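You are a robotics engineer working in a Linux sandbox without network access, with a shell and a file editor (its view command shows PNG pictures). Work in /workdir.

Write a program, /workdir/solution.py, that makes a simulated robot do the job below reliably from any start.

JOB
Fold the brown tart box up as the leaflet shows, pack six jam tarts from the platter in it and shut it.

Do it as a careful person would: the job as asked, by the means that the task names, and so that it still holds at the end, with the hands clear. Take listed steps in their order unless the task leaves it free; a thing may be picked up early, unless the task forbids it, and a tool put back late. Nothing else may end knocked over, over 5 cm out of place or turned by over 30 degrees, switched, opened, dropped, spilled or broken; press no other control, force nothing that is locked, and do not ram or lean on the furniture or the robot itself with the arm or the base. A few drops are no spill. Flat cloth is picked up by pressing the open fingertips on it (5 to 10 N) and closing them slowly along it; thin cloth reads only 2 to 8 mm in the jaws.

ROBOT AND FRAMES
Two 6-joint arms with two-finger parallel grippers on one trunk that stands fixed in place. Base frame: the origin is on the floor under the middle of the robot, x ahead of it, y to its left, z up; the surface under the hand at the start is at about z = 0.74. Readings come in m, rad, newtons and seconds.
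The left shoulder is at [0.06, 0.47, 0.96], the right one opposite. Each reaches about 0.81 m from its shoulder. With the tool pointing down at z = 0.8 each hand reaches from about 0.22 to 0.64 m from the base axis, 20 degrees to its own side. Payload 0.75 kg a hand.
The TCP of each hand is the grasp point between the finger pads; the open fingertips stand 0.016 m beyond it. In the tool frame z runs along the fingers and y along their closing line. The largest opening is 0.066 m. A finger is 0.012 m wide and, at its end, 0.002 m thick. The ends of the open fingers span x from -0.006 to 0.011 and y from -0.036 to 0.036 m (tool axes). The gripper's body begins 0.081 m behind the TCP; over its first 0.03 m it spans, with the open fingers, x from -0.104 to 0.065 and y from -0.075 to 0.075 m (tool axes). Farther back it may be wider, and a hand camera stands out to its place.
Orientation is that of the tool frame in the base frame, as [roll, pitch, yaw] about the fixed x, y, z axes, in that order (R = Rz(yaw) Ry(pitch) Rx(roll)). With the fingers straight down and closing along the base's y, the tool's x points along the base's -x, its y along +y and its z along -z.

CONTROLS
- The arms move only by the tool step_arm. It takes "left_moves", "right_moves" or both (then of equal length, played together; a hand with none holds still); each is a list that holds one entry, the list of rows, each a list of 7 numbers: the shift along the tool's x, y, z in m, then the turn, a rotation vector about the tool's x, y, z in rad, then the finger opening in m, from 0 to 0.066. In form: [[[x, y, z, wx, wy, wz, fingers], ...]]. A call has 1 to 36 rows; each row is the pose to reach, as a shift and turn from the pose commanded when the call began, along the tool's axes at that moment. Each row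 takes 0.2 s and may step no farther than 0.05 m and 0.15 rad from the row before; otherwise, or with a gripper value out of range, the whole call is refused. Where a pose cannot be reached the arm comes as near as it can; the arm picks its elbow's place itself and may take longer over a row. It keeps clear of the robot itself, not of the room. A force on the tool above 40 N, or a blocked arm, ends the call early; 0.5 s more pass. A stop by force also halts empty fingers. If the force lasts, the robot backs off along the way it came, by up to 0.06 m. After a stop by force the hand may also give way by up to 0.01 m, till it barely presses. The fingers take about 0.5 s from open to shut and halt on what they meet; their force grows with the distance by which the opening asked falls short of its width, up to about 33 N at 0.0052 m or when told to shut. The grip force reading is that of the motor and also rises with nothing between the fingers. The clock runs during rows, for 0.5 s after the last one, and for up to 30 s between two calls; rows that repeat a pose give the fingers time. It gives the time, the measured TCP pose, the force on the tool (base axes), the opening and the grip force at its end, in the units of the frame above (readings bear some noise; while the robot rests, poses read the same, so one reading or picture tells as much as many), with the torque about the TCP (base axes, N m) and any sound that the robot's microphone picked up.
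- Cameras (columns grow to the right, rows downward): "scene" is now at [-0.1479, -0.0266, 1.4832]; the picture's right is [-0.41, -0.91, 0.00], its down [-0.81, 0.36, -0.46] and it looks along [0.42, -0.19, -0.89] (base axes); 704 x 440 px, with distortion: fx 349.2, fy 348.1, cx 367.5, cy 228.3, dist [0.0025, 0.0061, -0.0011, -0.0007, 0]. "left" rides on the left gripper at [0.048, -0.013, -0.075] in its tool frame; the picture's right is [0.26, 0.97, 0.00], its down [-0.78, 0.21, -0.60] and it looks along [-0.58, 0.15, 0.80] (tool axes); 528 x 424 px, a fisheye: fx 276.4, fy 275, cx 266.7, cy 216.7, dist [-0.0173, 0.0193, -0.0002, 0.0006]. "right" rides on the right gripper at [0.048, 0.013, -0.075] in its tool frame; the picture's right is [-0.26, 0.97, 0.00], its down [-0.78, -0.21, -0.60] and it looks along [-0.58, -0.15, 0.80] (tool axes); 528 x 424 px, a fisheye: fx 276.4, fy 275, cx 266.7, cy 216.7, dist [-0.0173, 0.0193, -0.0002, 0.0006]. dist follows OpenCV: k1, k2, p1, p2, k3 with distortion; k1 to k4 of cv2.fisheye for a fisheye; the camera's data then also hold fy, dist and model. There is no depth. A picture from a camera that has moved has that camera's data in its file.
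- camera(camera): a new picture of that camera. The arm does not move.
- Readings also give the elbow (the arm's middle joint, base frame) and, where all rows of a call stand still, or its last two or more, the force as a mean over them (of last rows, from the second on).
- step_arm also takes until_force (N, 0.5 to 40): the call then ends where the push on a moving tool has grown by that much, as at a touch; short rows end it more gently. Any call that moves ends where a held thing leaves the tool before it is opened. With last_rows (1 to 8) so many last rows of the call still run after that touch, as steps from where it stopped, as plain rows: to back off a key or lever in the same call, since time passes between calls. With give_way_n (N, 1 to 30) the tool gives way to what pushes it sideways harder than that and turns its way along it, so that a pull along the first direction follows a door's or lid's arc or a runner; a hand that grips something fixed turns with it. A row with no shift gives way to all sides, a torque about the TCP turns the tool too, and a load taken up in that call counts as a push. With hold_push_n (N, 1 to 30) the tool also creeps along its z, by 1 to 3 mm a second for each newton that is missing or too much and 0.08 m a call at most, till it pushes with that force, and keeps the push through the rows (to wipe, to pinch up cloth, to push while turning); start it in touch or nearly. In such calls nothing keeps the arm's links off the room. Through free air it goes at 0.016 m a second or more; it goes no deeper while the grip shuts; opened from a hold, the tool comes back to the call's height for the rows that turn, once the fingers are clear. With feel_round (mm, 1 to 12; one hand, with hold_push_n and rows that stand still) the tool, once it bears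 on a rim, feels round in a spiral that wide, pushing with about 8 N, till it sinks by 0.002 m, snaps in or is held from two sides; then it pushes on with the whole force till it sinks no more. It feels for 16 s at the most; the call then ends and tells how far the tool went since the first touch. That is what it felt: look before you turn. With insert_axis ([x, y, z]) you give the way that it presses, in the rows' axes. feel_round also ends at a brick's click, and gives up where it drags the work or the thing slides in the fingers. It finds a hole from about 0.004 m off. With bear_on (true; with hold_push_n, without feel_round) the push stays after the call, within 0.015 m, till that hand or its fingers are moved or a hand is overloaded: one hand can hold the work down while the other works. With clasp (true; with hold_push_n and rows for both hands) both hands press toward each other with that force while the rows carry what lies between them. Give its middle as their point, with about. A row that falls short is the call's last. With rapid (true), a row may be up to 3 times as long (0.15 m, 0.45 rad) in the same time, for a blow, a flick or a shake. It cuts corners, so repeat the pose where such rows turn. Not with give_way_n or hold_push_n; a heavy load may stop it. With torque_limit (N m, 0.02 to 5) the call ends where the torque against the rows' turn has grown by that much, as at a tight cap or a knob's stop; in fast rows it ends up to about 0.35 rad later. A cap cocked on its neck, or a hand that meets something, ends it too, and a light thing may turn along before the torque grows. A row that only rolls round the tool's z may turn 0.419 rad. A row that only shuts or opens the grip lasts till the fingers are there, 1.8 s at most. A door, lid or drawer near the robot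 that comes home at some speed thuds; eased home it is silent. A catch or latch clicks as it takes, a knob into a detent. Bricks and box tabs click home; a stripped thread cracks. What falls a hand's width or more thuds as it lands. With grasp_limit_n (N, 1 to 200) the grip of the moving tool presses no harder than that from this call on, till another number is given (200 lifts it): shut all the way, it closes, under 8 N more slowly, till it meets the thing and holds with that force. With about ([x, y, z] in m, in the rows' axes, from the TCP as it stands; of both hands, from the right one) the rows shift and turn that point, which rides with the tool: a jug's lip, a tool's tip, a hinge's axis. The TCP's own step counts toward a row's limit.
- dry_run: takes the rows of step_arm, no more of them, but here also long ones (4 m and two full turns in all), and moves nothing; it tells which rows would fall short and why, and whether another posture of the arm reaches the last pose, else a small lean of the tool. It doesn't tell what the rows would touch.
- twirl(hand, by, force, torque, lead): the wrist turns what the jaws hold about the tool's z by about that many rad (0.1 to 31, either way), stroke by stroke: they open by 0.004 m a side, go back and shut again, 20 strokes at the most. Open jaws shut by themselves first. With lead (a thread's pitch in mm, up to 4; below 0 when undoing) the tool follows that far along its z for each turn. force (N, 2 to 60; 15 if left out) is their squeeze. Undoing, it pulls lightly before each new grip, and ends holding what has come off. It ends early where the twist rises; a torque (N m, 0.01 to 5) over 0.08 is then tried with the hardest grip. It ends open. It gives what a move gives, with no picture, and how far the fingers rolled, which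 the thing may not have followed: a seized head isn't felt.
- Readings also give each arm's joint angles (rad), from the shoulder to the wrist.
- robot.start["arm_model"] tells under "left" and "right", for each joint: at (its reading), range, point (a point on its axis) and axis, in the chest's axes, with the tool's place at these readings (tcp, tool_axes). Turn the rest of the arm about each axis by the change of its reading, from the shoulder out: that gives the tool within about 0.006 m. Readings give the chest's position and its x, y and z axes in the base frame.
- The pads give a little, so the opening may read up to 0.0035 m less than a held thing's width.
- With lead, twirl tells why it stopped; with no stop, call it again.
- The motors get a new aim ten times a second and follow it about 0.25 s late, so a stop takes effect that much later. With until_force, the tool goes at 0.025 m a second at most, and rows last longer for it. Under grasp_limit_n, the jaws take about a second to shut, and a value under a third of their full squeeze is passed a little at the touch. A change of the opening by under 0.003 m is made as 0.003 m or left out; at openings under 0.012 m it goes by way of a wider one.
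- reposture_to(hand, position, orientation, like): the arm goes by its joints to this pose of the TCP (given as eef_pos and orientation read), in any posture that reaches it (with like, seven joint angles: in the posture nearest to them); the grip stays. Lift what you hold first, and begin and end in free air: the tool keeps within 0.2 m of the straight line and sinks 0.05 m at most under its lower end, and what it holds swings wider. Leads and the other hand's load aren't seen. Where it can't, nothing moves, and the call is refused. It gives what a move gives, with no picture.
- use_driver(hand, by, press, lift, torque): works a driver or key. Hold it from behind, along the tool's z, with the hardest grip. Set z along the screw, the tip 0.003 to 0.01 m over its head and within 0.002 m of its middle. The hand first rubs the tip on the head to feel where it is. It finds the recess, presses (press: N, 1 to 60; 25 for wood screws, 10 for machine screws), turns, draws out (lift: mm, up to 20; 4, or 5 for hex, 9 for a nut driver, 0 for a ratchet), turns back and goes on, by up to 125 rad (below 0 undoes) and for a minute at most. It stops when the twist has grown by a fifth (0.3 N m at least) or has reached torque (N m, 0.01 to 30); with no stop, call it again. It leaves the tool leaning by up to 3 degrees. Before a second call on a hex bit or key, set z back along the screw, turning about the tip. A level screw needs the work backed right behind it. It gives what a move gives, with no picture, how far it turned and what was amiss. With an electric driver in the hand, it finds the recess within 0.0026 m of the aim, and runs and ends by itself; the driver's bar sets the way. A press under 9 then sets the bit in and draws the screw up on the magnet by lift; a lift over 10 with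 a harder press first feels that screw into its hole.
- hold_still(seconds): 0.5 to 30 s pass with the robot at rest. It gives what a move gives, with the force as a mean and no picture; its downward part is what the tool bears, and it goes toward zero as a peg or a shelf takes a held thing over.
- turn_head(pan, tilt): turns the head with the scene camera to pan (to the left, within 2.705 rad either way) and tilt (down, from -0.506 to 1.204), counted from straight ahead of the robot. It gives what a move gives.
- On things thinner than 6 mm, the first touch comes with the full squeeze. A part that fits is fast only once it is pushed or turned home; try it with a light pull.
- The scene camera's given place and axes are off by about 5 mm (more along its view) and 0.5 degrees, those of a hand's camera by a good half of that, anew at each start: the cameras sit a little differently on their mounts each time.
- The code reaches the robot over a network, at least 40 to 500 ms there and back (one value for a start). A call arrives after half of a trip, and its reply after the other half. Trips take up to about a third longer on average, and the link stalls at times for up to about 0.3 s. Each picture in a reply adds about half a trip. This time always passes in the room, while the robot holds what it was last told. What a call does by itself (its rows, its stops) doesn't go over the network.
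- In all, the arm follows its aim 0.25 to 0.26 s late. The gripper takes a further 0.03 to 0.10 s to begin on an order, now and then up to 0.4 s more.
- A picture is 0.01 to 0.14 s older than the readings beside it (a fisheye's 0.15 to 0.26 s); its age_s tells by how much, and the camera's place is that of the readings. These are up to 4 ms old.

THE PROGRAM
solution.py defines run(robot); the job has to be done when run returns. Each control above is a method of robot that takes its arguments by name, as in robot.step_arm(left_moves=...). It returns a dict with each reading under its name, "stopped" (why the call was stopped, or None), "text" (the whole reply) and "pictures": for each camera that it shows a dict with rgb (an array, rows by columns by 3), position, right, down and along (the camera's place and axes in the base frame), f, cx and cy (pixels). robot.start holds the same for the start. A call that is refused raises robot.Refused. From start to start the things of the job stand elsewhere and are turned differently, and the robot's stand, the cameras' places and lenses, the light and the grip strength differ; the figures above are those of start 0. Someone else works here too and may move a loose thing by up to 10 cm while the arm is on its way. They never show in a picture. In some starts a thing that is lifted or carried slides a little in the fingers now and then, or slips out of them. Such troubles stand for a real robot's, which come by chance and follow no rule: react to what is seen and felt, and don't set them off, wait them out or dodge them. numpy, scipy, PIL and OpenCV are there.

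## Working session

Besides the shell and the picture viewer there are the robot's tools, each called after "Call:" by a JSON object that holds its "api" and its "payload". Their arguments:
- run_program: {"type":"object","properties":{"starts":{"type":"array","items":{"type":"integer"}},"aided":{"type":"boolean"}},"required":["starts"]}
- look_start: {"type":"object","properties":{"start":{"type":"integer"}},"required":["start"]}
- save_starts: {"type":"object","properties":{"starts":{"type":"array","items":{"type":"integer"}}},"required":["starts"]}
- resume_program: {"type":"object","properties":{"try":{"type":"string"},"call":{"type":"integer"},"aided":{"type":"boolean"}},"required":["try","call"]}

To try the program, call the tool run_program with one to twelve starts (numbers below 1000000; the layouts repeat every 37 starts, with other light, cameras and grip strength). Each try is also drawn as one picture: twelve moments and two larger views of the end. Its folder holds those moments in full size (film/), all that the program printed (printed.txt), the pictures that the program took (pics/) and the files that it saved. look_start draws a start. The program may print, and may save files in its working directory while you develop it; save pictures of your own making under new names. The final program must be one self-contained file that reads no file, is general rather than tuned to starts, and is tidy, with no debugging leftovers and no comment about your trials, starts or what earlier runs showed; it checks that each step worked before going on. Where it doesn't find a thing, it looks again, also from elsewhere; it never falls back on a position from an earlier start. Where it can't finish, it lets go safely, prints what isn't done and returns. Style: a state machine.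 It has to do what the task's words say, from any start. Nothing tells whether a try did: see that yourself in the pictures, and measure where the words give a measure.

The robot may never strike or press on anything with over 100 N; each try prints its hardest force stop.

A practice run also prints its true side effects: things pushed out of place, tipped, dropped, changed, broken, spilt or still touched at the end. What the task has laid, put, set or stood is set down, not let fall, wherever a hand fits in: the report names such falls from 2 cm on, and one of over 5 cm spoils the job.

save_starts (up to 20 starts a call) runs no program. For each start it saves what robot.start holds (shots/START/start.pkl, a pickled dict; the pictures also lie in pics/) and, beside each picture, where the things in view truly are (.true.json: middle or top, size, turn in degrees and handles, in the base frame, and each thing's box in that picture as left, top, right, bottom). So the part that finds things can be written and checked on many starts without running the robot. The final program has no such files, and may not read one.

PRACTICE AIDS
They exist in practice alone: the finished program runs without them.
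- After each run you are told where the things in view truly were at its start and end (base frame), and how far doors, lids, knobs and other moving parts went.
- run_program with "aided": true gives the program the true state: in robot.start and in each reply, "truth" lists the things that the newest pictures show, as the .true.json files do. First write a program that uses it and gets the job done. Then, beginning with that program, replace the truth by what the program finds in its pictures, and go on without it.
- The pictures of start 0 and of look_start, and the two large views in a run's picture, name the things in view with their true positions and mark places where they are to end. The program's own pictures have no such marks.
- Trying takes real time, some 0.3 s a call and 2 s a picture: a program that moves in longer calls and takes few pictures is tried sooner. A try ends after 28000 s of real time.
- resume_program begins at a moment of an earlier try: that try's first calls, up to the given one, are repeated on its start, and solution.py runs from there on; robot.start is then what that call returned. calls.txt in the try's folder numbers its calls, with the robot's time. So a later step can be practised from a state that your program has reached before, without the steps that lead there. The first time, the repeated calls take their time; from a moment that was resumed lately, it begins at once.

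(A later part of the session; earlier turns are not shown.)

```bash
cd /workdir/dev; cat ops.py
```

```text
from ex import *
def pinch_outline(seam,length,inset,most):
    width=min(66,length+inset+5)
    return [seam.hold(-inset,z,lean,width) for z,lean in ((70,0),(3.5,-3),(3.5,most/2),(3.5,most))]
def pinch(sc,seam,length,angle,inset,most,squeeze,gap=1.2,late=5):
    w=Work(sc,'right',pinch_outline(seam,length,inset,most))
    span=inset+length*np.cos(angle*DEG)+1.5*np.sin(angle*DEG);wide=min(66,span+5);lean=(gap-3)/wide/DEG
    def pinned(lean,width,grip=None,push=PIN,z=3.5): return seam.hold(-inset,z,lean,width,grip=grip,push=push)
    w.approach(pinned(0,wide,push=0,z=70));w.arrive(pinned(lean,wide,push=0,z=7))
    w.do([pinned(lean,wide,push=0,z=4)]+[pinned(lean,wide)]*3+[pinned(lean,span,span-8)]*6,squeeze);note(w,'grip span %.1f'%span)
    held=w.width
    ok=w.do([pinned(a,held-max(a,0)*.08,held-11) for a in steps(lean,24,3.5)],squeeze);note(w,'24',True);held=w.width;lean=24
    if ok:
        ok=w.do([pinned(a,held-(a-24)*.15,held-12) for a in steps(24,most,4)],late,rest=1);note(w,'top',True);held=w.width;lean=most
    if ok:
        inset=-(w.fingertip(-1)-seam.origin)@seam.out
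        w.do([pinned(a,held,held-9) for a in steps(most,most-20,6)],late);lean=most-20
    w.do([pinned(lean,held+3,push=PIN/2),pinned(lean,held+6,push=0,z=6),pinned(lean,min(66,held+12),push=0,z=15),pinned(lean,min(66,held+12),push=0,z=65)],late,rest=1)
def lift_ear(sc,s):
    n='far' if s>0 else 'near'
    pinch(sc,Seam(s*114,-EAR_Y,-EY),51.4,0,8,38,5);guess(sc,n+' back ear',18,6);sc.check_box('right')
def fold_over(sc,seam,length,angle,most):
    wide=length*np.cos(angle*DEG)+14
    w=Work(sc,'right',[seam.hold(-3,70,0,wide),seam.hold(-3,5,0,wide),seam.on_flap(115,20,3),seam.on_flap(most,15,3)])
    w.approach(seam.hold(-3,70,0,wide));w.arrive(seam.hold(-3,5.5,0,wide))
    edge=length*np.cos(angle*DEG);depth=length*np.sin(angle*DEG)-4;r=length-depth-4
    w.do([seam.hold(-3+1.5*t,5.5+(r-5.5)*t*t,0,wide+(3-wide)*t,grip=max(0,wide+(-3-wide)*t)) for t in np.linspace(0,1,9)[1:]],rest=2);note(w,'clamp r %.1f'%r,True)
    r=w.fingertip()[2]-1.5-7
    w.do([seam.on_flap(a,r,3,grip=0) for a in steps(90,most-6,5)],rest=1);note(w,'most-6',True)
    w.do([seam.on_flap(a,r,3,grip=0) for a in steps(most-6,most,2)],rest=1);note(w,'most',True)
    w.do([seam.on_flap(a,r+5,3,grip=0) for a in steps(most,82,6.5)]+[seam.on_flap(82,r+5,22)]*3+[seam.on_flap(82,75,22)],rest=1)
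def raise_side(sc,s):
    n='far' if s>0 else 'near';e=sc.estimate
    for k in range(3):
        ang=e.angle(n+' side')/DEG
        if ang>29: break
        if ang<8: pinch(sc,Seam(s*SIDE_X,-106,s*EX),41.6,ang,12,38,10)
        else: pinch(sc,Seam(s*SIDE_X,-70,s*EX),43.5,ang,12,40,10)
        guess(sc,n+' side',ang+18,9);guess(sc,n+' back ear',e.angle(n+' back ear')/DEG,5);e.loosen_box(.006,.02);sc.check_box('right');save(sc)
    fold_over(sc,Seam(s*SIDE_X,-98,s*EX),43.5,e.angle(n+' side')/DEG,137)
    guess(sc,n+' side',80,5);guess(sc,n+' back ear',10,7);sc.estimate.loosen_box(.008,.03);sc.check_box('right')

def corner_hold(sx,sy,tip,lean,z=3.5,push=PIN,pin=(30,-30)):
    reach=np.array([-sx*(tip[0]-pin[0]),sy*(tip[1]-pin[1]),0.])
    return Seam(sx*(SIDE_X-pin[0]),sy*(EAR_Y+pin[1]),unit(reach)).hold(0,z,lean,min(66,np.linalg.norm(reach)),push=push)
SWEEP=[((-24,7),4),((-17,16),4),((-9,23),4),((0,27),4),((9,27),4),((17,23),5),((24,16),5),((29,8),6),((32,0),7),((34,-7),8),((35,-13),9),((35,-18),10),((34,-22),11)]
def sweep_ear(sc,sx,sy):
    n=('far' if sx>0 else 'near')+(' front ear' if sy>0 else ' back ear')
    H=[corner_hold(sx,sy,*s) for s in SWEEP]
    w=Work(sc,'right',[corner_hold(sx,sy,*SWEEP[0],z=80)]+H[::3])
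    w.approach(corner_hold(sx,sy,*SWEEP[0],z=80,push=0));w.arrive(corner_hold(sx,sy,*SWEEP[0],z=8,push=0));note(w,'in',True)
    w.do([corner_hold(sx,sy,*SWEEP[0],z=4,push=0),H[0]]+H[:7]);note(w,'mid',True)
    w.do(H[7:],rest=2);note(w,'end',True)
    last=((27,30),5)
    w.do([corner_hold(sx,sy,*s) for s in (((33,-10),9),((31,4),7),((29,18),6),last)]+[corner_hold(sx,sy,*last,push=PIN/2),corner_hold(sx,sy,*last,z=6,push=0),corner_hold(sx,sy,*last,z=80,push=0)],rest=1)
    guess(sc,n,68,8);sc.estimate.loosen_box(.005,.02);sc.check_box('right')

def pin_hold(y=-25,lean=0,z=3.5,push=PIN,x=0,width=60):
    return Hold((x,y,z),rot(lean*DEG*EX)@-EZ,EX,width,push=push)
def drag(sc,xy,yaw):
    e=sc.estimate;f=sc.frame;shift=np.r_[(np.array(xy)-e.origin[:2]),0]@f[1]/MM;turn=wrap(yaw-e.yaw)
    n=int(max(np.linalg.norm(shift)/15,abs(turn)/.06))+1
    H=[pin_hold(0).swung((0,0,0),turn*t*EZ).moved(shift*t) for t in np.linspace(0,1,n+1)]
    w=Work(sc,'right',[H[0].moved(80*EZ),H[0],H[-1]])
    w.approach(H[0].moved(80*EZ).pushing(0),look=False)
    w.do([H[0].moved(8*EZ).pushing(0),H[0].moved(1*EZ).pushing(0),H[0]]+[h.pushing(np.r_[unit(shift)[:2]*7,-21]) for h in H+H[-1:]]+[H[-1].pushing(PIN/2),H[-1].moved(5*EZ).pushing(0),H[-1].moved(110*EZ).pushing(0)],rest=2)
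    e.put_box(xy,yaw,.008,.03);sc.check_box('right')
def side_hold(sc,s,y,lean,width,r=17,**o):
    a=sc.estimate.angle(('far' if s>0 else 'near')+' side');up=np.cos(a)*s*EX+np.sin(a)*EZ
    return Hold(np.array([s*SIDE_X,y,1.5])+r*up,-(np.cos(lean*DEG)*up+np.sin(lean*DEG)*EY),cross(up,EY),width,**o)
def pitch(sc,s,end,most,push=16,lean=-15):
    y=end*76;piv=(0,FRONT_Y if end>0 else BACK_Y,1.5)
    shut=side_hold(sc,s,y,end*lean,3,grip=0);op=side_hold(sc,s,y,end*lean,24)
    def at(a): return shut.swung(piv,-end*a*DEG*EX).pushing(push*min(1,a/15))
    w=Work(sc,'right',[op.drawn_back(70),op,at(most/2),at(most)])
    w.approach(op.drawn_back(70));w.do([op]+[shut]*4,rest=1);note(w,'grip',True)
    w.do([at(a) for a in steps(0,most/2,5)],rest=1);note(w,'half','scene')
    w.do([at(a) for a in steps(most/2,most,5)],rest=1);note(w,'most','scene')
    w.do([at(a) for a in steps(most,0,6)]+[op]*3+[op.drawn_back(70)],rest=2)
    guess(sc,'front' if end>0 else 'back',25,10);sc.estimate.loosen_box(.008,.03);sc.check_box('right')

def roll_hold(u,z,out,width,grip=None,x=-40,side=15,push=0):
    """The left hand's inner pad end at u beyond the front crease."""
    along=-unit(np.array([-np.tan(side*DEG),np.tan(out*DEG),1]))
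    return Hold((x,FRONT_Y+u,z+1.5),along,rot(-out*DEG*EX)@EY,width,finger=-1,grip=grip,push=push)
def table(rows,size=12):
    rows=np.array(rows,float);out=[rows[0]]
    for a,b in zip(rows,rows[1:]):
        n=int(np.ceil(np.hypot(*(b-a)[:2])/size));out+=[a+(b-a)*k/n for k in range(1,n+1)]
    return out
RAISE=[(82,45,20,0),(64,48,20,0),(26,70,18,8),(-7,72,14,24)]
ROLL=[(-7,72,14,24),(-28,58,10,36),(-32,41,6,42),(-27,26,6,34),(-18,17,6,23)]
def pin_floor(sc):
    pin=pin_hold(-42,22,x=-5,z=4.5)
    r=Work(sc,'right',[pin.moved(80*EZ),pin])
    r.approach(pin.moved(70*EZ).pushing(0),look=False)
    r.do([pin.moved(8*EZ).pushing(0),pin.moved(EZ).pushing(0),pin,pin,pin],rest=1);note(r,'pin');return r,pin
def unpin(r,pin): r.do([pin.pushing(PIN/2),pin.moved(5*EZ).pushing(0),pin.moved(110*EZ).pushing(0)],rest=1)
def roll_front(sc):
    e=sc.estimate;rig=sc.rig
    r,pin=pin_floor(sc)
    w=Work(sc,'left',[roll_hold(95,110,20,0)]+[roll_hold(*k) for k in RAISE+ROLL])
    w.approach(roll_hold(95,110,20,0));w.arrive(roll_hold(*RAISE[0]));note(w,'start',True)
    w.do([roll_hold(*k) for k in table(RAISE)],rest=1);note(w,'raised',True)
    T=table(ROLL,8)
    w.do([roll_hold(*k) for k in T[:5]],rest=1);note(w,'over',True)
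    w.do([roll_hold(*k) for k in T[5:8]],rest=1);note(w,'level',True)
    w.do([roll_hold(*k) for k in T[8:]],rest=1);note(w,'down',True)
    w.do([roll_hold(-12,15,6,16,10)]+[roll_hold(-8.3,14,6,9.8,0)]*4,rest=1);note(w,'squeeze',True)
    w.do([roll_hold(-8.3,14,a,9.8,0) for a in (3,0)],rest=1);note(w,'lean',True)
    w.do([roll_hold(-20,14,6,30)]*3+[roll_hold(-20,110,6,30)],rest=2)
    for k in ('front','top','inner'): guess(sc,k,90,3)
    note(w,'free',True);unpin(r,pin);note(w,'scene','scene');save(sc)

def press_over(sc,seam,length,most,hand='right'):
    inset=length-3
    tip=seam.toward(most)*(.66*length)+1.5*seam.toward(most-90)+inset*seam.out-1.5*EZ
    w1=np.linalg.norm(tip);l1=np.arctan2(tip[2],tip@seam.out)/DEG;w0=min(66,inset+25);wm=inset*1.22
    def pinned(lean,width,grip=None,push=PIN,z=3.5): return seam.hold(-inset,z,lean,width,grip=grip,push=push)
    w=Work(sc,hand,[pinned(0,w0,z=75),pinned(0,w0),pinned(l1,wm),pinned(l1,w1)])
    w.approach(pinned(0,w0,push=0,z=75),look=False);w.arrive(pinned(0,w0,push=0,z=8))
    lean_in=[pinned(l1*t,w0+(wm-w0)*t) for t in np.linspace(0,1,7)]
    w.do([pinned(0,w0,push=0,z=4),lean_in[0]]+lean_in);note(w,'leant',True)
    w.do([pinned(l1,a,a-1.5) for a in steps(wm,w1,4)],rest=2);note(w,'pressed %.1f %.1f'%(l1,w1),True)
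    w.do([pinned(l1,a) for a in steps(w1,wm,8)]+lean_in[::-1]+[pinned(0,w0,push=PIN/2),pinned(0,w0,push=0,z=6),pinned(0,w0,push=0,z=90)],rest=2)

def chain_hold(t1,t2,t3,out,force,rho=33,lead=0,x=-53,width=None,grip=None):
    d=lambda a: np.array([np.cos(a*DEG),np.sin(a*DEG)])
    tot=t1+t2+t3;P=43*d(t1)+6.8*d(t1+t2)+rho*d(tot)+(1.5+lead)*d(tot-90)
    P[0]+=3*np.clip((180-tot)/50,0,1)
    if width is None: width=np.clip(6-P[0],0,66)
    n=d(tot+90)*force
    return roll_hold(P[0],P[1],out,width,grip,x=x,push=np.array([0,n[0],n[1]]))
def blend(rows,size=9):
    rows=np.array(rows,float);out=[rows[0]]
    for a,b in zip(rows,rows[1:]):
        n=int(np.ceil(abs((b-a)[:3].sum())/size));out+=[a+(b-a)*k/n for k in range(1,n+1)]
    return out
def roll2(sc):
    e=sc.estimate;rig=sc.rig
    r,pin=pin_floor(sc)
    t=[e.angle(k)/DEG for k in ('front','top','inner')]
    K=[(*t,16,0),(72,42,5,14,2),(85,52,8,12,4),(88,70,12,9,7),(90,75,30,6,10),(90,80,55,6,10),(90,85,75,6,8)]
    first=chain_hold(*K[0],lead=10)
    w=Work(sc,'left',[first.moved(50*EZ)]+[chain_hold(*k) for k in K])
    w.approach(first.moved(50*EZ));w.arrive(first);note(w,'start',True)
    w.do([chain_hold(*k) for k in blend(K[:3])],rest=1);note(w,'145',True)
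    for i in (2,3,4,5):
        w.do([chain_hold(*k) for k in blend(K[i:i+2])],rest=1);note(w,'%d'%sum(K[i+1][:3]),True)
    w.do([roll_hold(-12,13,6,16,10,x=-53)]+[roll_hold(-8.3,12,6,9.8,0,x=-53)]*4,rest=1);note(w,'squeeze',True)
    w.do([roll_hold(-8.3,12,a,9.8,0,x=-53) for a in (3,0)],rest=1);note(w,'lean',True)
    w.do([roll_hold(-20,14,6,30,x=-53)]*3+[roll_hold(-20,110,6,30,x=-53)],rest=2)
    for k in ('front','top','inner'): guess(sc,k,90,3)
    note(w,'free',True);unpin(r,pin);note(w,'scene','scene');save(sc)

def curl(sc,x=-15,out=20,most=143,low=3,hand='right'):
    f=sc.estimate.angle('front')/DEG;seam=Seam(x,FRONT_Y,EY);length=41.3
    c=seam.point(0,1.5)+49.8*seam.toward(f)
    tip=c+4*seam.toward(f)+3.5*seam.toward(f+90);rel=f+out
    wide=(length-4)*np.cos(rel*DEG)+5*np.sin(rel*DEG)+9
    def grip(angle,crease,r,width,**o): return Hold(crease+r*seam.toward(angle),-seam.toward(angle),seam.toward(angle-90),width,**o)
    first=Hold(tip,-seam.toward(90-out),seam.toward(-out),wide,finger=-1)
    r=length-(length-4)*np.sin(rel*DEG)-2
    down=seam.point(49.8,low-1.5)
    w=Work(sc,hand,[first.drawn_back(50),first,grip(90,c,r,3),grip(most,down,r,3)])
    w.approach(first.drawn_back(50));w.arrive(first);note(w,'start r %.1f'%r,True)
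    end=c+r*seam.toward(90-out)
    w.do([Hold(tip+(end-1.5*seam.toward(-out)-tip)*t*t,-seam.toward(90-out),seam.toward(-out),wide+(3-wide)*t,finger=-1,grip=max(0,wide+(-3-wide)*t)) for t in np.linspace(0,1,8)[1:]],rest=2);note(w,'clamp',True)
    w.do([grip(90-out+(10+out)*t,c+(down-c)*t,r,3,grip=0,push=12*t) for t in np.linspace(0,1,7)[1:]],rest=1);note(w,'100',True)
    w.do([grip(a,down,r,3,grip=0,push=12) for a in steps(100,most,5)],rest=1);note(w,'most',True)
    up=seam.point(46,14)
    w.do([grip(most+(105-most)*t,down+(up-down)*t*t,r,3,grip=0) for t in np.linspace(0,1,7)[1:]]+[grip(105,up,r,22)]*3+[grip(105,up,80,22)],rest=1)
    guess(sc,'front',15,5);guess(sc,'top',15,12);guess(sc,'inner',70,12);sc.estimate.loosen_box(.008,.03);sc.check_box(hand)

def d2(a): return np.array([np.cos(a*DEG),np.sin(a*DEG)])
def straddle(P,out,width,finger,force=(0,0),x=-53,grip=None):
    side=np.interp(out,(5,30),(28,5))
    closing=rot(-out*DEG*EX)@EY
    along=-(np.cos(side*DEG)*(rot(-out*DEG*EX)@EZ)-np.sin(side*DEG)*EX)
    return Hold((x,FRONT_Y+P[0],P[1]+1.5),along,closing,width,finger=finger,grip=grip,push=np.array([0,*force],float))
def lift_hold(f,out=30,width=66,gap=0,force=3):
    P=np.interp(f,(14,60,88),(46,42,40))*d2(f-np.interp(f,(14,60),(7,2.2)))+[gap,0]
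    return straddle(P,out,width,1,force*d2(f+90))
def tuck_hold(t1,t2,t3,out,force,rho=33,lead=0,grip=None):
    tot=t1+t2+t3;P=43*d2(t1)+6.8*d2(t1+t2)+rho*d2(tot)+(1.5+lead)*d2(tot-90)
    P[0]+=2*np.clip((180-tot)/20,0,1)
    n=d2(t1-90);w=(2-P@n)/(d2(-out)@n)
    return straddle(P,out,w,-1,force*d2(tot+90),grip=grip)
def roll3(sc):
    e=sc.estimate;rig=sc.rig
    f,t2,t3=[e.angle(k)/DEG for k in ('front','top','inner')]
    K=[(86,t2+2,t3+2,32,0),(86,20,76,22,5),(87,45,80,14,7),(88,70,82,8,7),(90,85,88,5,5)]
    first=lift_hold(f,gap=14,force=0)
    L=[lift_hold(a) for a in steps(f,86,7)]
    plan=[first.moved(70*EZ),first]+L[::3]+[tuck_hold(*k) for k in K]
    r,pin=pin_floor(sc)
    why('left',plan,sc.frame,sc.obstacles+[TABLE],sc.other_arm('left'))
    w=Work(sc,'left',plan)
    w.approach(first.moved(70*EZ));w.arrive(first);note(w,'start',True)
    w.do([lift_hold(f)]+L,rest=1);note(w,'raised',True)
    w.do([lift_hold(86,36,66),lift_hold(86,38,52),lift_hold(86,38,41),tuck_hold(*K[0])],rest=1);note(w,'land',True)
    for i in range(4):
        w.do([tuck_hold(*k) for k in blend(K[i:i+2],7)[1:]],rest=1);note(w,'%d'%sum(K[i+1][:3]),True)
    w.do([straddle((-8.3,11),3,9.8,-1,grip=0)]*4,rest=1);note(w,'squeeze',True)
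    w.do([straddle((-20,14),6,30,-1)]*3+[straddle((-20,110),6,30,-1)],rest=2)
    note(w,'free',True);unpin(r,pin);note(w,'scene','scene');save(sc)

def notch_hold(t1,t2,t3,rho,out,force,width,lead=0):
    tot=t1+t2+t3;P=43*d2(t1)+6.8*d2(t1+t2)+rho*d2(tot)+(1.5+lead)*d2(tot-90)
    P[0]+=2*np.clip((180-tot)/20,0,1)
    return straddle(P,out,width,-1,force*d2(min(tot+90,max(tot+60,270))))
def roll4(sc):
    e=sc.estimate;rig=sc.rig
    f,t2,t3=[e.angle(k)/DEG for k in ('front','top','inner')]
    K=[(f,t2,t3,15,25,0,17),(60,1,78,15,25,3,17),(76,2,88,16,25,4,18),(87,3,95,18,22,5,21),(88,8,105,26,16,8,30),(88,25,108,30,12,9,29),(89,55,100,32,7,9,23),(90,85,88,33,5,7,14)]
    first=notch_hold(*K[0],lead=12)
    plan=[first.moved(50*EZ),first]+[notch_hold(*k) for k in K]
    r,pin=pin_floor(sc)
    w=Work(sc,'left',plan)
    w.approach(first.moved(50*EZ));w.arrive(first);note(w,'start',True)
    w.do([notch_hold(*k) for k in blend(K[:3],8)],10,rest=1);note(w,'166',True)
    for i in range(2,7):
        w.do([notch_hold(*k) for k in blend(K[i:i+2],6)[1:]],10,rest=1);note(w,'%d'%sum(K[i+1][:3]),True)
    w.do([straddle((-8.3,11),3,9.8,-1,grip=0)]*4,rest=1);note(w,'squeeze',True)
    w.do([straddle((-20,14),6,30,-1)]*3,rest=2);note(w,'open',True)
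    w.do([straddle((-20,110),6,30,-1)],rest=2)
    note(w,'free',True);unpin(r,pin);note(w,'scene','scene');save(sc)

def flatten(sc,seam,length,angle,most,hand='right',lean=42,depth=12):
    r=length-depth
    def tip(a,width,push=0,lean=lean):
        return Hold(seam.point(0,1.5)+r*seam.toward(a)+1.5*seam.toward(a-90),-seam.toward(90+lean),seam.toward(lean),width,finger=1,push=push)
    down=np.array([0,0,-1.])
    w=Work(sc,hand,[seam.on_flap(angle,r+50,22),seam.on_flap(angle,r,22),seam.on_flap(90+lean,r,3),tip(most,11)])
    w.approach(seam.on_flap(angle,r+50,22));w.arrive(seam.on_flap(angle,r,22))
    w.do([seam.on_flap(angle,r,3,grip=0)]*4,rest=1);note(w,'grip',True)
    w.do([seam.on_flap(a,r,3,grip=0,push=down*np.interp(a,(90,120),(2,8))) for a in steps(angle,90+lean,6)],rest=1);note(w,'leant',True)
    w.do([tip(a,np.interp(a,(90+lean,140,most),(6,8,11)),down*7) for a in steps(90+lean,most,4)],rest=2);note(w,'pressed',True)
    w.do([tip(a,12) for a in steps(most,90+lean,9)]+[seam.on_flap(a,r+2,np.interp(a,(90,90+lean),(24,12))) for a in steps(90+lean,90,7)]+[seam.on_flap(90,r+55,24)],rest=1)

def stick_hold(t1,t2,t3,out,force,rho=30,lead=0,gap=0.5):
    tot=t1+t2+t3;P=43*d2(t1)+6.8*d2(t1+t2)+rho*d2(tot)+(1.5+lead)*d2(tot-90)
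    P[0]+=2*np.clip((180-tot)/20,0,1)
    n=d2(t1-90);w=min(36,(1.5+gap-P@n)/(d2(-out)@n)) if t1>55 else 30
    return straddle(P,out,w,-1,force*d2(min(tot+90,max(tot+60,270))))
def roll5(sc):
    e=sc.estimate;rig=sc.rig
    f,t2,t3=[e.angle(k)/DEG for k in ('front','top','inner')]
    K=[(f,t2,t3,36,0),(60,1,84,36,2),(74,1,90,32,3),(83,1,94,24,4),(84,3,112,18,7),(86,22,112,13,9),(88,50,104,8,9),(90,85,88,5,7)]
    first=stick_hold(*K[0],lead=12)
    plan=[first.moved(50*EZ),first]+[stick_hold(*k) for k in K]
    r,pin=pin_floor(sc)
    w=Work(sc,'left',plan)
    w.approach(first.moved(50*EZ));w.arrive(first);note(w,'start',True)
    w.do([stick_hold(*k) for k in blend(K[:3],8)],10,rest=1);note(w,'165',True)
    for i in range(2,7):
        w.do([stick_hold(*k) for k in blend(K[i:i+2],6)[1:]],10,rest=1);note(w,'%d'%sum(K[i+1][:3]),True)
    w.do([straddle((-8.3,13),3,9.8,-1,grip=0)]*4,rest=1);note(w,'squeeze',True)
    w.do([straddle((-20,14),6,30,-1)]*3,rest=2);note(w,'open',True)
    w.do([straddle((-20,110),6,30,-1)],rest=2)
    note(w,'free',True);unpin(r,pin);note(w,'scene','scene');save(sc)

def hold_side(sc,y=-30,lean=-22,upright=91):
    a=sc.estimate.angle('near side')/DEG
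    shut=side_hold(sc,-1,y,lean,3,grip=0);op=side_hold(sc,-1,y,lean,24)
    up=shut.swung((-SIDE_X,0,1.5),(upright-a)*DEG*EY)
    r=Work(sc,'right',[op.drawn_back(70),op,up])
    r.approach(op.drawn_back(70),look=False);r.do([op]+[shut]*4+[up,up.pushing(27),up.pushing(27)],rest=1);note(r,'held')
    guess(sc,'near side',90,2)
    return r,up,op
def let_side_go(r,up,op):
    free=copy.copy(up);free.width=free.grip=.02
    r.do([up]+[free]*3+[free.moved(70*EZ)],rest=1)
def raise_hold(f,out,width,r=43.5,force=3,gap=0,x=-53):
    return straddle(r*d2(f)+(1.5+gap)*d2(f-90),out,width,1,force*d2(f+90),x=x)
def roll6(sc):
    e=sc.estimate;rig=sc.rig
    f,t2,t3=[e.angle(k)/DEG for k in ('front','top','inner')]
    K=[(90,1,72,32,1),(90,1,90,22,4),(90,3,112,16,7),(90,22,112,12,9),(90,50,104,8,9),(90,85,88,5,7)]
    R=[raise_hold(a,np.interp(a,(50,92),(42,37)),33) for a in steps(f,93,7)]
    first=raise_hold(f,42,33,force=0).moved((0,24,10))
    plan=[first.moved(50*EZ),first]+R[::3]+[stick_hold(*k) for k in K]
    held=hold_side(sc)
    why('left',plan,sc.frame,sc.obstacles+[TABLE],sc.other_arm('left'))
    w=Work(sc,'left',plan)
    w.approach(first.moved(50*EZ));w.arrive(first);note(w,'start',True)
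    w.do([raise_hold(f,42,33,force=0).moved((0,12,4))]+R[:3],10,rest=1);note(w,'66',True)
    w.do(R[3:],10,rest=1);note(w,'raised',True)
    for i in range(5):
        w.do([stick_hold(*k) for k in blend(K[i:i+2],6)[i>0:]],10,rest=1);note(w,'%d'%sum(K[i+1][:3]),True)
    w.do([straddle((-8.3,13),3,9.8,-1,grip=0)]*4,rest=1);note(w,'squeeze',True)
    w.do([straddle((-20,14),6,30,-1)]*3,rest=2);note(w,'open',True)
    w.do([straddle((-20,110),6,30,-1)],rest=2)
    note(w,'free',True);let_side_go(*held);note(w,'scene','scene');save(sc)
```

```bash
cd /workdir/dev; cat p3_vision.py
```

```text
# ---------------------------------------------------------------- pictures

class Picture:
    """One picture with its lens, and the maps that edges are looked for in."""

    def __init__(self, camera, data, joints=None, tool=None):
        self.camera, self.joints = camera, joints
        self.rgb = np.asarray(data["rgb"])
        self.focal = np.array([data["f"], data["fy"]])
        self.centre = np.array([data["cx"], data["cy"]])
        self.dist = np.asarray(data["dist"], float)
        self.fisheye = data["model"] == "fisheye"
        self.eye = np.asarray(data["position"], float)
        u, _, vt = np.linalg.svd(np.column_stack([data["right"], data["down"], data["along"]]))
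        self.axes = u @ vt
        if tool is None:
            self.mount = (self.eye, self.axes)
        else:
            self.mount = (tool[1].T @ (self.eye - tool[0]), tool[1].T @ self.axes)
        smooth = cv2.GaussianBlur(self.rgb.astype(np.float32), (0, 0), 0.7) + 6
        self.light = np.log(smooth[..., :2].mean(2))
        self.warmth = np.log(smooth[..., 0] / smooth[..., 1])
        dark = (smooth.max(2) < 0.42 * np.percentile(smooth.max(2), 85)).astype(np.uint8)
        dark = cv2.morphologyEx(dark, cv2.MORPH_OPEN, np.ones((5, 5), np.uint8))
        self.clear = 1.0 - cv2.dilate(dark, np.ones((5, 5), np.uint8))

    def project(self, points):
        c = (np.asarray(points, float) - self.eye) @ self.axes
        d = self.dist
        if self.fisheye:
            r = np.hypot(c[..., 0], c[..., 1]) + 1e-12
            angle = np.minimum(np.arctan2(r, c[..., 2]), 1.6)
            a2 = angle ** 2
            xy = c[..., :2] * (angle * (1 + a2 * (d[0] + a2 * (d[1] + a2 * (d[2] + a2 * d[3])))) / r)[..., None]
        else:
            x, y = np.moveaxis(c[..., :2] / np.maximum(c[..., 2:], 1e-3), -1, 0)
            r2 = x * x + y * y
            k = 1 + r2 * (d[0] + r2 * (d[1] + r2 * d[4]))
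            xy = np.stack([x * k + 2 * d[2] * x * y + d[3] * (r2 + 2 * x * x),
                           y * k + d[2] * (r2 + 2 * y * y) + 2 * d[3] * x * y], -1)
        return xy * self.focal + self.centre

    def rays(self, pixels):
        matrix = np.array([[self.focal[0], 0, self.centre[0]], [0, self.focal[1], self.centre[1]], [0, 0, 1]])
        undistort = cv2.fisheye.undistortPoints if self.fisheye else cv2.undistortPoints
        flat = undistort(np.asarray(pixels, float).reshape(-1, 1, 2), matrix, self.dist).reshape(-1, 2)
        return unit(np.c_[flat, np.ones(len(flat))] @ self.axes.T)

    def plan_view(self, layer, xs, ys, z):
        """A map of the picture as seen from straight above; rows follow xs, columns ys."""
        grid = np.stack([*np.meshgrid(xs, ys, indexing="ij"), np.full((len(xs), len(ys)), z)], -1)
        pixels = self.project(grid).astype(np.float32)
        return cv2.remap(layer, pixels[..., 0], pixels[..., 1], cv2.INTER_LINEAR)


def read_map(layer, pixels):
    return map_coordinates(layer, [pixels[..., 1], pixels[..., 0]], order=1, cval=0.0)


def find_flat_blank(picture):
    """Place and turn of the flat blank, by matching its outline; and how well it matches."""
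    step = 4 * MM
    xs, ys = np.arange(-0.1, 1.1, step), np.arange(-1.1, 0.8, step)
    seen = picture.plan_view(picture.clear.astype(np.float32), xs, ys, TABLE_Z) > 0.99
    warmth = picture.plan_view(picture.warmth, xs, ys, TABLE_Z)
    light = picture.plan_view(picture.light, xs, ys, TABLE_Z)
    bench = seen & ((xs > 0.25) & (xs < 0.65))[:, None] & (abs(ys + 0.15) < 0.55)
    table_warmth = np.percentile(warmth[bench], 25)
    table = seen & (warmth < table_warmth + 0.12)
    card = seen & (abs(warmth - table_warmth - 0.32) < 0.17) & (light > np.median(light[table & bench]) - 0.25)
    evidence = (card.astype(np.float32) - table)
    best, size = (-np.inf, None, None), 104
    for yaw in np.arange(-180, 180, 3) * DEG:
        shape = np.zeros((2 * size + 1, 2 * size + 1), np.uint8)
        for panel in PANELS.values():
            corners = (panel.outline @ rot_z(yaw)[:2, :2].T / step + size)[:, ::-1]
            cv2.fillPoly(shape, [np.round(corners * 8).astype(np.int32)], 1, shift=3)
        pattern = 2.0 * shape - cv2.dilate(shape, np.ones((11, 11), np.uint8))
        score = cv2.filter2D(evidence, -1, (pattern / abs(pattern).sum()).astype(np.float32),
                             borderType=cv2.BORDER_CONSTANT)
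        i, j = np.unravel_index(score.argmax(), score.shape)
        if score[i, j] > best[0]:
            best = (float(score[i, j]), np.array([xs[i], ys[j]]), yaw)
    return best


# ---------------------------------------------------------------- the estimate

SCENE = slice(0, 6)
OFFSETS = {"left": slice(6, 12), "right": slice(20, 26)}
FLEX = {"left": slice(12, 14), "right": slice(26, 28)}
MOUNT = {"left": slice(14, 20), "right": slice(28, 34)}
BOX = slice(34, 40)
ANGLE = {name: 40 + i for i, name in enumerate(FOLDS)}
STATES = 40 + len(FOLDS)
# The outline of a finger's end as the hand's camera sees it: tool x and z, in the plane of its pad.
FINGER_BESIDE_CAMERA = np.array([(19.2, -11.5), (9.3, 16.2), (-1.0, 16.3), (-2.4, 2.8)]) * MM
FINGER_ACROSS = np.array([(14.6, -1.3), (9.3, 16.2), (-1.0, 16.3), (-3.7, 4.1)]) * MM


class Estimate:
    """A Kalman filter over the cameras' and joints' errors, the box's pose and its folds."""

    def __init__(self):
        self.x = np.zeros(STATES)
        spread = np.full(STATES, 1e-4)
        spread[SCENE] = [6 * MM] * 3 + [0.6 * DEG] * 3
        for hand in HANDS:
            spread[OFFSETS[hand]] = np.array([1.5, 1, 1, 4, 2, 2]) * DEG
            spread[FLEX[hand]] = 0.05 * DEG
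            self.x[FLEX[hand]] = np.array([0.01, -0.12]) * DEG
            spread[MOUNT[hand]] = [2.5 * MM] * 3 + [0.3 * DEG] * 3
        self.cov = np.diag(spread ** 2)
        self.x[BOX][2] = TABLE_Z + HALF_CARD

    # -- the arms and cameras

    def joint_error(self, hand, q):
        error = self.x[OFFSETS[hand]].copy()
        error[1:3] += self.x[FLEX[hand]] * gravity_torque(hand, q)[1:3]
        return error

    def true_joints(self, hand, reading):
        return reading + self.joint_error(hand, reading)

    def reading_for(self, hand, q):
        return q - self.joint_error(hand, q - self.x[OFFSETS[hand]])

    def place_camera(self, picture, jitter=np.zeros(6)):
        """Sets the picture's true pose; returns how its shift and turn follow the states."""
        follow = np.zeros((6, STATES))
        eye, axes = picture.mount
        if picture.camera == "scene":
            eye, axes = eye + self.x[SCENE][:3], rot(self.x[SCENE][3:]) @ axes
            follow[:, SCENE] = np.eye(6)
        else:
            hand = picture.camera
            tcp, tool, points, joint_axes = chain(hand, self.true_joints(hand, picture.joints))
            mount = self.x[MOUNT[hand]]
            eye, axes = tcp + tool @ (eye + mount[:3]), tool @ rot(mount[3:]) @ axes
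            jacobian = np.r_[cross(joint_axes, eye - points).T, joint_axes.T]
            follow[:, OFFSETS[hand]] = jacobian
            follow[:, FLEX[hand]] = (jacobian * gravity_torque(hand, picture.joints))[:, 1:3]
            follow[:, MOUNT[hand]] = np.kron(np.eye(2), tool)
        picture.eye, picture.axes = eye + jitter[:3], rot(jitter[3:]) @ axes
        return follow

    def fit_fingers(self, picture, width):
        """Learns how a hand's camera sits from where it sees the fingertips."""
        hand, mount = picture.camera, MOUNT[picture.camera]
        found = 0
        for side, outline in ((-SIDE[hand], FINGER_BESIDE_CAMERA), (SIDE[hand], FINGER_ACROSS)):
            corners = np.insert(outline, 1, side * width / 2, axis=1)

            def seen(error):
                picture.eye, picture.axes = picture.mount[0] + error[:3], rot(error[3:]) @ picture.mount[1]
                return picture.project(corners)

            pixels = seen(self.x[mount])
            along = np.linspace(0.1, 0.9, 9)[:, None]
            points = np.concatenate([a + (b - a) * along for a, b in zip(pixels, pixels[1:])])
            normals = np.repeat(unit(np.diff(pixels, axis=0))[:, ::-1] * [1, -1], len(along), axis=0)
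            normals *= np.sign(((points - (pixels[0] + pixels[3]) / 2) * normals).sum(1))[:, None]
            shift, score = np.zeros(2), 0
            for reach, step, layer, most in ((28, 1, picture.light, 0.7), (1.5, 0.15, np.exp(picture.light), 255)):
                grid = shift + np.array(list(itertools.product(np.arange(-reach, reach + step / 2, step), repeat=2)))
                spots = points + grid[:, None]
                scores = np.clip(read_map(layer, spots + step ** 0.2 * 1.4 * normals)
                                 - read_map(layer, spots - step ** 0.2 * 1.4 * normals), 0, most).mean(1)
                shift, score = grid[scores.argmax()], score or scores.max()
            if score < 0.55:
                continue
            jacobian = np.zeros((2, STATES))
            jacobian[:, mount] = np.column_stack([(seen(self.x[mount] + 1e-5 * e) - pixels)[1:3].mean(0) / 1e-5
                                                  for e in np.eye(6)])
            gain = self.cov @ jacobian.T @ np.linalg.inv(jacobian @ self.cov @ jacobian.T + 0.7 ** 2 * np.eye(2))
            self.x += gain @ shift
            self.cov -= gain @ jacobian @ self.cov
            found += 1
        self.place_camera(picture)
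        return found

    # -- the box

    @property
    def origin(self):
        return self.x[BOX][:3].copy()

    @property
    def yaw(self):
        return self.x[BOX][5]

    @property
    def axes(self):
        return rot([*self.x[BOX][3:5], 0]) @ rot_z(self.yaw)

    def angle(self, fold):
        return self.x[ANGLE[fold]]

    def poses(self, **angles):
        return panel_poses(self.origin, self.axes, {name: self.angle(name) for name in FOLDS})

    def forget(self, index, value, spread):
        self.x[index] = value
        self.cov[index, :] = self.cov[:, index] = 0
        self.cov[index, index] = spread ** 2

    def put_box(self, xy, yaw, spread, turn_spread):
        for k, value, s in ((0, xy[0], spread), (1, xy[1], spread), (5, yaw, turn_spread)):
            self.forget(BOX.start + k, value, s)

    def loosen_box(self, shift, turn):
        for k, s in ((0, shift), (1, shift), (5, turn)):
            self.cov[BOX.start + k, BOX.start + k] += s * s

    # -- fitting the model to a picture

    def visible_edges(self, picture):
        """The model's cut-edge points that the picture should show."""
        poses = self.poses()
        turn = np.array([poses[name][0] for name in NAMES])[EDGE_PANEL]
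        shift = np.array([poses[name][1] for name in NAMES])[EDGE_PANEL]
        points = np.einsum("nij,nj->ni", turn, EDGE_POINT) + shift
        outward = np.einsum("nij,nj->ni", turn, EDGE_NORMAL)
        face = turn[:, :, 2] * np.sign(((picture.eye - points) * turn[:, :, 2]).sum(1))[:, None]
        points = points + face * HALF_CARD
        distance = np.linalg.norm(points - picture.eye, axis=1)
        pixels = picture.project(points)
        normal = unit(picture.project(points + cross(outward, face) * MM) - pixels)[:, ::-1] * [1, -1]
        scale = ((picture.project(points + outward * MM) - pixels) * normal).sum(1)
        normal *= np.sign(scale)[:, None]
        rim = ((picture.project(points - 2 * face * HALF_CARD) - pixels) * normal).sum(1)
        seen = (read_map(picture.clear, pixels) > 0.99) & (abs(scale) > 0.15 * picture.focal[0] * MM / distance)
        seen &= first_hit(poses, picture.eye, unit(points - picture.eye))[0] > distance - 2 * MM
        index = np.flatnonzero(seen)
        beyond = picture.rays(pixels[index] + normal[index] * (np.maximum(rim[index], 0) + 3)[:, None]) \
            if len(index) else np.zeros((0, 3))
        behind = first_hit(poses, picture.eye, beyond)[1]
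        return dict(index=index, points=points[index], pixels=pixels[index], normal=normal[index],
                    rim=rim[index], behind=behind, distance=distance[index])

    def edge_jacobian(self, picture, edges, follow):
        """How far each edge point moves along its normal, in pixels, per state and per jitter."""
        points, poses = edges["points"], self.poses()
        base = picture.project(points)
        slope = np.stack([((picture.project(points + 1e-5 * e) - base) * edges["normal"]).sum(1) / 1e-5
                          for e in np.eye(3)], 1)
        by_camera = -np.c_[slope, cross(points - picture.eye, slope)]
        jacobian = by_camera @ follow
        jacobian[:, BOX] = np.c_[slope, cross(points - self.origin, slope)]
        for i, name in enumerate(NAMES):
            rows = EDGE_PANEL[edges["index"]] == i
            while name != "floor":
                (r, t), panel = poses[name], PANELS[name]
                jacobian[rows, ANGLE[name]] = cross(points[rows] - t - r @ panel.pivot, slope[rows]) @ r @ panel.axis
                name = panel.parent
        return np.c_[jacobian, by_camera]

    @staticmethod
    def edge_strength(picture, edges, offsets):
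        """How much the picture looks like each edge point, at offsets along its normal."""
        normal = edges["normal"][:, None]
        pixels = edges["pixels"][:, None] + normal * offsets[..., None]

        def drop(layer, before, after):
            return read_map(layer, pixels - before * normal) - read_map(layer, pixels + after * normal)

        rim = np.clip(edges["rim"], 0, 12)[:, None, None]
        cooler = drop(picture.warmth, 1.2, 1.2 + rim)
        darker = drop(picture.light, 1.0, 1.0)
        over_table = np.where(edges["rim"][:, None] > 1.2, np.minimum(cooler, 0.8 * darker), cooler) / 0.2
        over_card = np.where(edges["rim"][:, None] > 0.8, darker, abs(darker)) / 0.3
        strength = np.where(edges["behind"][:, None] < 0, over_table, over_card)
        clear = np.minimum(read_map(picture.clear, pixels - 2 * normal), read_map(picture.clear, pixels + 2 * normal))
        return np.maximum(strength, 0) * (clear > 0.99)

    def fit(self, picture, least=0.5, rounds=8):
        """Updates the estimate from a picture that shows at least that share of the model's edges."""
        jitter_spread = np.array([0.5 * MM] * 3 + [0.15 * DEG] * 3) * (0.3 if picture.camera == "scene" else 1)
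        prior_x = np.r_[self.x, np.zeros(6)]
        prior = np.zeros((STATES + 6, STATES + 6))
        prior[:STATES, :STATES], prior[STATES:, STATES:] = self.cov, np.diag(jitter_spread ** 2)
        prior_information = np.linalg.inv(prior)
        x, cov, share = prior_x.copy(), prior, 0.0
        for k in range(rounds):
            follow = self.place_camera(picture, x[STATES:])
            edges = self.visible_edges(picture)
            if len(edges["index"]) < 12:
                break
            jacobian = self.edge_jacobian(picture, edges, follow)
            expected = np.sqrt(((jacobian @ prior) * jacobian).sum(1))
            window = np.clip(np.minimum(2.5 * expected, 60) * 0.55 ** k, 2.5, None)
            offsets = np.linspace(-1, 1, int(np.clip(4 * window.max(), 21, 161)))[None] * window[:, None]
            strength = self.edge_strength(picture, edges, offsets)
            best = (np.minimum(strength, 0.8) + 0.2 * strength - 0.3 * (offsets / window[:, None]) ** 2).argmax(1)
            rows = np.arange(len(best))
            found = (strength[rows, best] > 0.3) & (best > 0) & (best < offsets.shape[1] - 1)
            miss = offsets[rows, best]
            numbers = EDGE_NUMBER[edges["index"]]
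            noise = np.hypot(0.3, 0.3 * MM * picture.focal[0] / edges["distance"])
            weight = found / noise ** 2 / np.maximum(1, np.bincount(numbers, found)[numbers] / 4)
            step = np.zeros(len(x))
            for _ in range(4):
                robust = weight / (1 + ((miss - jacobian @ step) / (0.35 * window)) ** 2) ** 2
                information = prior_information + jacobian.T @ (jacobian * robust[:, None])
                step = np.linalg.solve(information, jacobian.T @ (robust * miss) + prior_information @ (prior_x - x))
            x, cov = x + step, np.linalg.inv(information)
            self.x = x[:STATES].copy()
            picture.matched = found & (abs(miss - jacobian @ step) < 1.5)
            picture.edges, share = edges, picture.matched.mean()
        if share < least:
            x, cov = prior_x, prior
        self.x = x[:STATES].copy()
        self.cov = (cov[:STATES, :STATES] + cov[:STATES, :STATES].T) / 2
        self.place_camera(picture, x[STATES:])
        return share
```

```bash
cd /workdir; ls runs | tail -15; ls runs/068_start3 runs/068_start3/pics | head -60; cat runs/068_start3/printed.txt | tail -30; cat shots/3/pics/000_scene.true.json | head -c 3000
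```

```text
055_start3
056_start3
057_start3
058_start3
059_start3
060_start3
061_start3
062_start3
063_start3
064_start3
065_start3
066_start3
067_start3
068_start3
069_start3
runs/068_start3:
calls.txt
film
film.png
o233_loc.png
pics
printed.txt
solution.py
state_258.pkl

runs/068_start3/pics:
273_scene.json
273_scene.png
278_left.json
278_left.png
283_left.json
283_left.png
285_left.json
285_left.png
287_left.json
287_left.png
290_left.json
290_left.png
292_left.json
292_left.png
294_left.json
294_left.png
296_left.json
296_left.png
298_left.json
298_left.png
300_left.json
300_left.png
302_left.json
302_left.png
304_scene.json
304_scene.png
231 358s pin in [-36.6 -43.7   4.7] w 59.5 sq 0.0 F [-5. -2. 24.] 
   look 233 0.55 [ 405.09 -191.25] -4.3 {'front': 48.4, 'inner': 67.4, 'far side': 70.2, 'far front ear': 72.0, 'far back ear': 66.9, 'near side': 70.0, 'near front ear': 70.2, 'near back ear': 61.8} | inner=68.8 near back ear=61.9 top=0.9 near front ear=70.5 near side=72.3 far back ear=68.2 far side=74.6 box=[0.401, -0.195] -4.0 tilt 0
238 366s start in [-53.1 137.2  71.1] w 30.5 sq 0.1 F [ 3. -2. -1.] inner=68.8 top=0.9 near front ear=70.5 front=45.6 near back ear=61.9 near side=72.3 far back ear=68.2 box=[0.401, -0.195] -4.0 tilt 0
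240 369s 165 in [-51.9  88.6  60.8] w 31.0 sq 1.4 F [-5.  6.  7.] near front ear=94.2 inner=87.2 top=3.0 front=74.2 near back ear=61.9 near side=68.2 far back ear=68.2 box=[0.401, -0.195] -4.0 tilt 0
242 371s 178 in [-51.5  74.8  58.3] w 34.0 sq 1.0 F [-3.  5.  7.] near front ear=110.6 top=2.9 inner=84.8 front=86.4 near back ear=61.9 near side=70.5 far back ear=68.2 box=[0.401, -0.195] -4.0 tilt 0
244 373s 199 in [-51.2  68.5  55.4] w 33.5 sq 7.5 F [-2.  3. 12.] near front ear=121.6 top=2.6 inner=84.7 front=93.4 near back ear=61.9 near side=74.2 far back ear=68.2 box=[0.401, -0.195] -4.0 tilt 0
246 376s 220 in [-51.3  67.4  54.2] w 32.0 sq 8.9 F [-6. 10. 20.] near front ear=125.4 top=4.8 inner=83.9 front=95.0 near back ear=61.9 near side=76.4 far back ear=68.2 box=[0.401, -0.195] -4.0 tilt 0
248 378s 242 in [-51.   67.3  54.2] w 31.0 sq 8.1 F [-10.  11.  24.] near front ear=125.9 inner=84.4 top=5.4 front=94.9 near back ear=61.8 near side=77.3 far back ear=68.2 box=[0.402, -0.195] -4.0 tilt 0
250 380s 263 in [-51.3  67.   53.9] w 31.0 sq 8.2 F [-10.  12.  26.] near front ear=126.8 inner=83.0 top=8.0 front=94.8 near back ear=61.8 near side=78.3 far back ear=68.2 box=[0.402, -0.195] -4.0 tilt 0
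252 382s squeeze in [-51.3  66.9  52.9] w 30.2 sq 33.1 F [-8. 11. 24.] near front ear=127.0 inner=87.9 top=3.8 front=95.1 near back ear=61.8 near side=79.1 far back ear=68.2 box=[0.402, -0.195] -4.0 tilt 0
254 384s open in [-50.4  65.9  53.4] w 33.3 sq 9.1 F [-2.  0. 15.] near front ear=124.7 inner=88.8 top=3.8 front=94.1 near back ear=61.8 near side=79.2 far back ear=68.2 box=[0.402, -0.195] -4.0 tilt 0
256 386s free in [-51.3  82.8 108.9] w 30.5 sq 0.1 F [-0.  0. -2.] inner=68.9 near front ear=75.8 near back ear=61.8 top=1.4 near side=73.2 far back ear=68.2 front=54.2 box=[0.402, -0.195] -4.0 tilt 0
258 389s scene in [-51.1  82.6 110.2] w 30.5 sq 0.0 F [-1.  1. -2.] inner=68.9 near front ear=75.8 top=1.4 front=54.2 near back ear=61.8 near side=73.2 far back ear=68.2 box=[0.402, -0.195] -4.0 tilt 0
== saved  at call 258
{"time_s": 0.0, "things": [{"name": "brown tart box", "centre": [0.439, -0.214, 0.742], "size": [0.193, 0.203, 0.003], "yaw": 173.0, "tilt": 0, "foot_top_z": [0.74, 0.743], "box": [365, 199, 433, 248]}, {"name": "jam tart", "centre": [0.573, 0.11, 0.761], "size": [0.05, 0.05, 0.021], "yaw": 18.0, "tilt": 0, "foot_top_z": [0.75, 0.771], "box": [287, 194, 303, 207]}, {"name": "brown tart box inside", "top": [0.438, -0.215, 0.743], "size": [0.166, 0.166], "yaw": 173.0}, {"name": "jam tart", "centre": [0.577, 0.196, 0.761], "size": [0.05, 0.05, 0.021], "yaw": 42.0, "tilt": 0, "foot_top_z": [0.75, 0.771], "box": [262, 195, 277, 209]}, {"name": "jam tart", "centre": [0.566, 0.018, 0.761], "size": [0.05, 0.05, 0.021], "yaw": 32.0, "tilt": 0, "foot_top_z": [0.75, 0.771], "box": [315, 192, 330, 205]}, {"name": "jam tart", "centre": [0.491, 0.204, 0.761], "size": [0.05, 0.05, 0.021], "yaw": 78.0, "tilt": 0, "foot_top_z": [0.75, 0.771], "box": [258, 215, 274, 230]},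 {"name": "jam tart", "centre": [0.486, 0.11, 0.761], "size": [0.05, 0.05, 0.021], "yaw": 1.0, "tilt": 0, "foot_top_z": [0.75, 0.771], "box": [287, 213, 304, 227]}, {"name": "jam tart", "centre": [0.483, 0.027, 0.761], "size": [0.05, 0.05, 0.021], "yaw": 43.0, "tilt": 0, "foot_top_z": [0.75, 0.771], "box": [314, 210, 330, 224]}, {"name": "brown tart box front wall", "centre": [0.454, -0.091, 0.742], "moves": "turns", "axis": [0.99, -0.13, 0.0], "pivot": [0.452, -0.113, 0.742], "now": -0.1, "shut_open": [90.0, 0.0], "box": [353, 201, 367, 249]}, {"name": "brown tart box right front ear", "centre": [0.338, -0.074, 0.742], "handles": [[0.344, -0.054, 0.742]], "moves": "turns", "axis": [0.99, -0.13, 0.0], "pivot": [0.333, -0.101, 0.742], "now": 0.0, "shut_open": [90.0, 0.0], "box": [350, 248, 369, 260]}, {"name": "brown tart box wall top", "centre": [0.458, -0.067, 0.742], "moves": "turns", "axis": [0.99, -0.13, 0.0], "pivot": [0.457, -0.07, 0.742], "now": -0.0, "shut_open": [90.0, 0.0], "box": [351, 202, 353, 248]}, {"name": "brown tart box right side", "centre": [0.321, -0.198, 0.742], "moves": "turns", "axis": [0.13, 0.99, 0.0], "pivot": [0.343, -0.201, 0.742], "now": 0.0, "shut_open": [90.0, 0.0], "box": [368, 246, 434, 260]}, {"name": "brown tart box inner wall", "centre": [0.461, -0.042, 0.742], "handles": [[0.462, -0.029, 0.742]], "moves": "turns", "axis": [0.99, -0.13, 0.0], "pivot": [0.458, -0.063, 0.742], "now": -0.0, "shut_open": [90.0, 0.0], "box": [337, 202, 352, 248]}, {"name": "brown tart box left front ear", "centre": [0.572, -0.104, 0.742], "handles": [[0.566, -0.083, 0.742]], "moves": "turns", "axis": [0.99, -0.13, 0.0], "pivot": [0.569, -0.131, 0.742], "now": 0.0, "shut_open": [90.0, 0.0], "box": [350, 193, 366, 202]}, {"name": "brown tart box left side",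 "centre": [0.556, -0.229, 0.742], "moves": "turns", "axis": [-0.13, -0.99, 0.0], "pivot": [0.534, -0.226, 0.742], "now": 0.0, "shut_open": [90.0, 0.0], "box": [365, 190, 422, 201]}, {"name": "platter", "centre": [0.529, 0.111, 0.7
```

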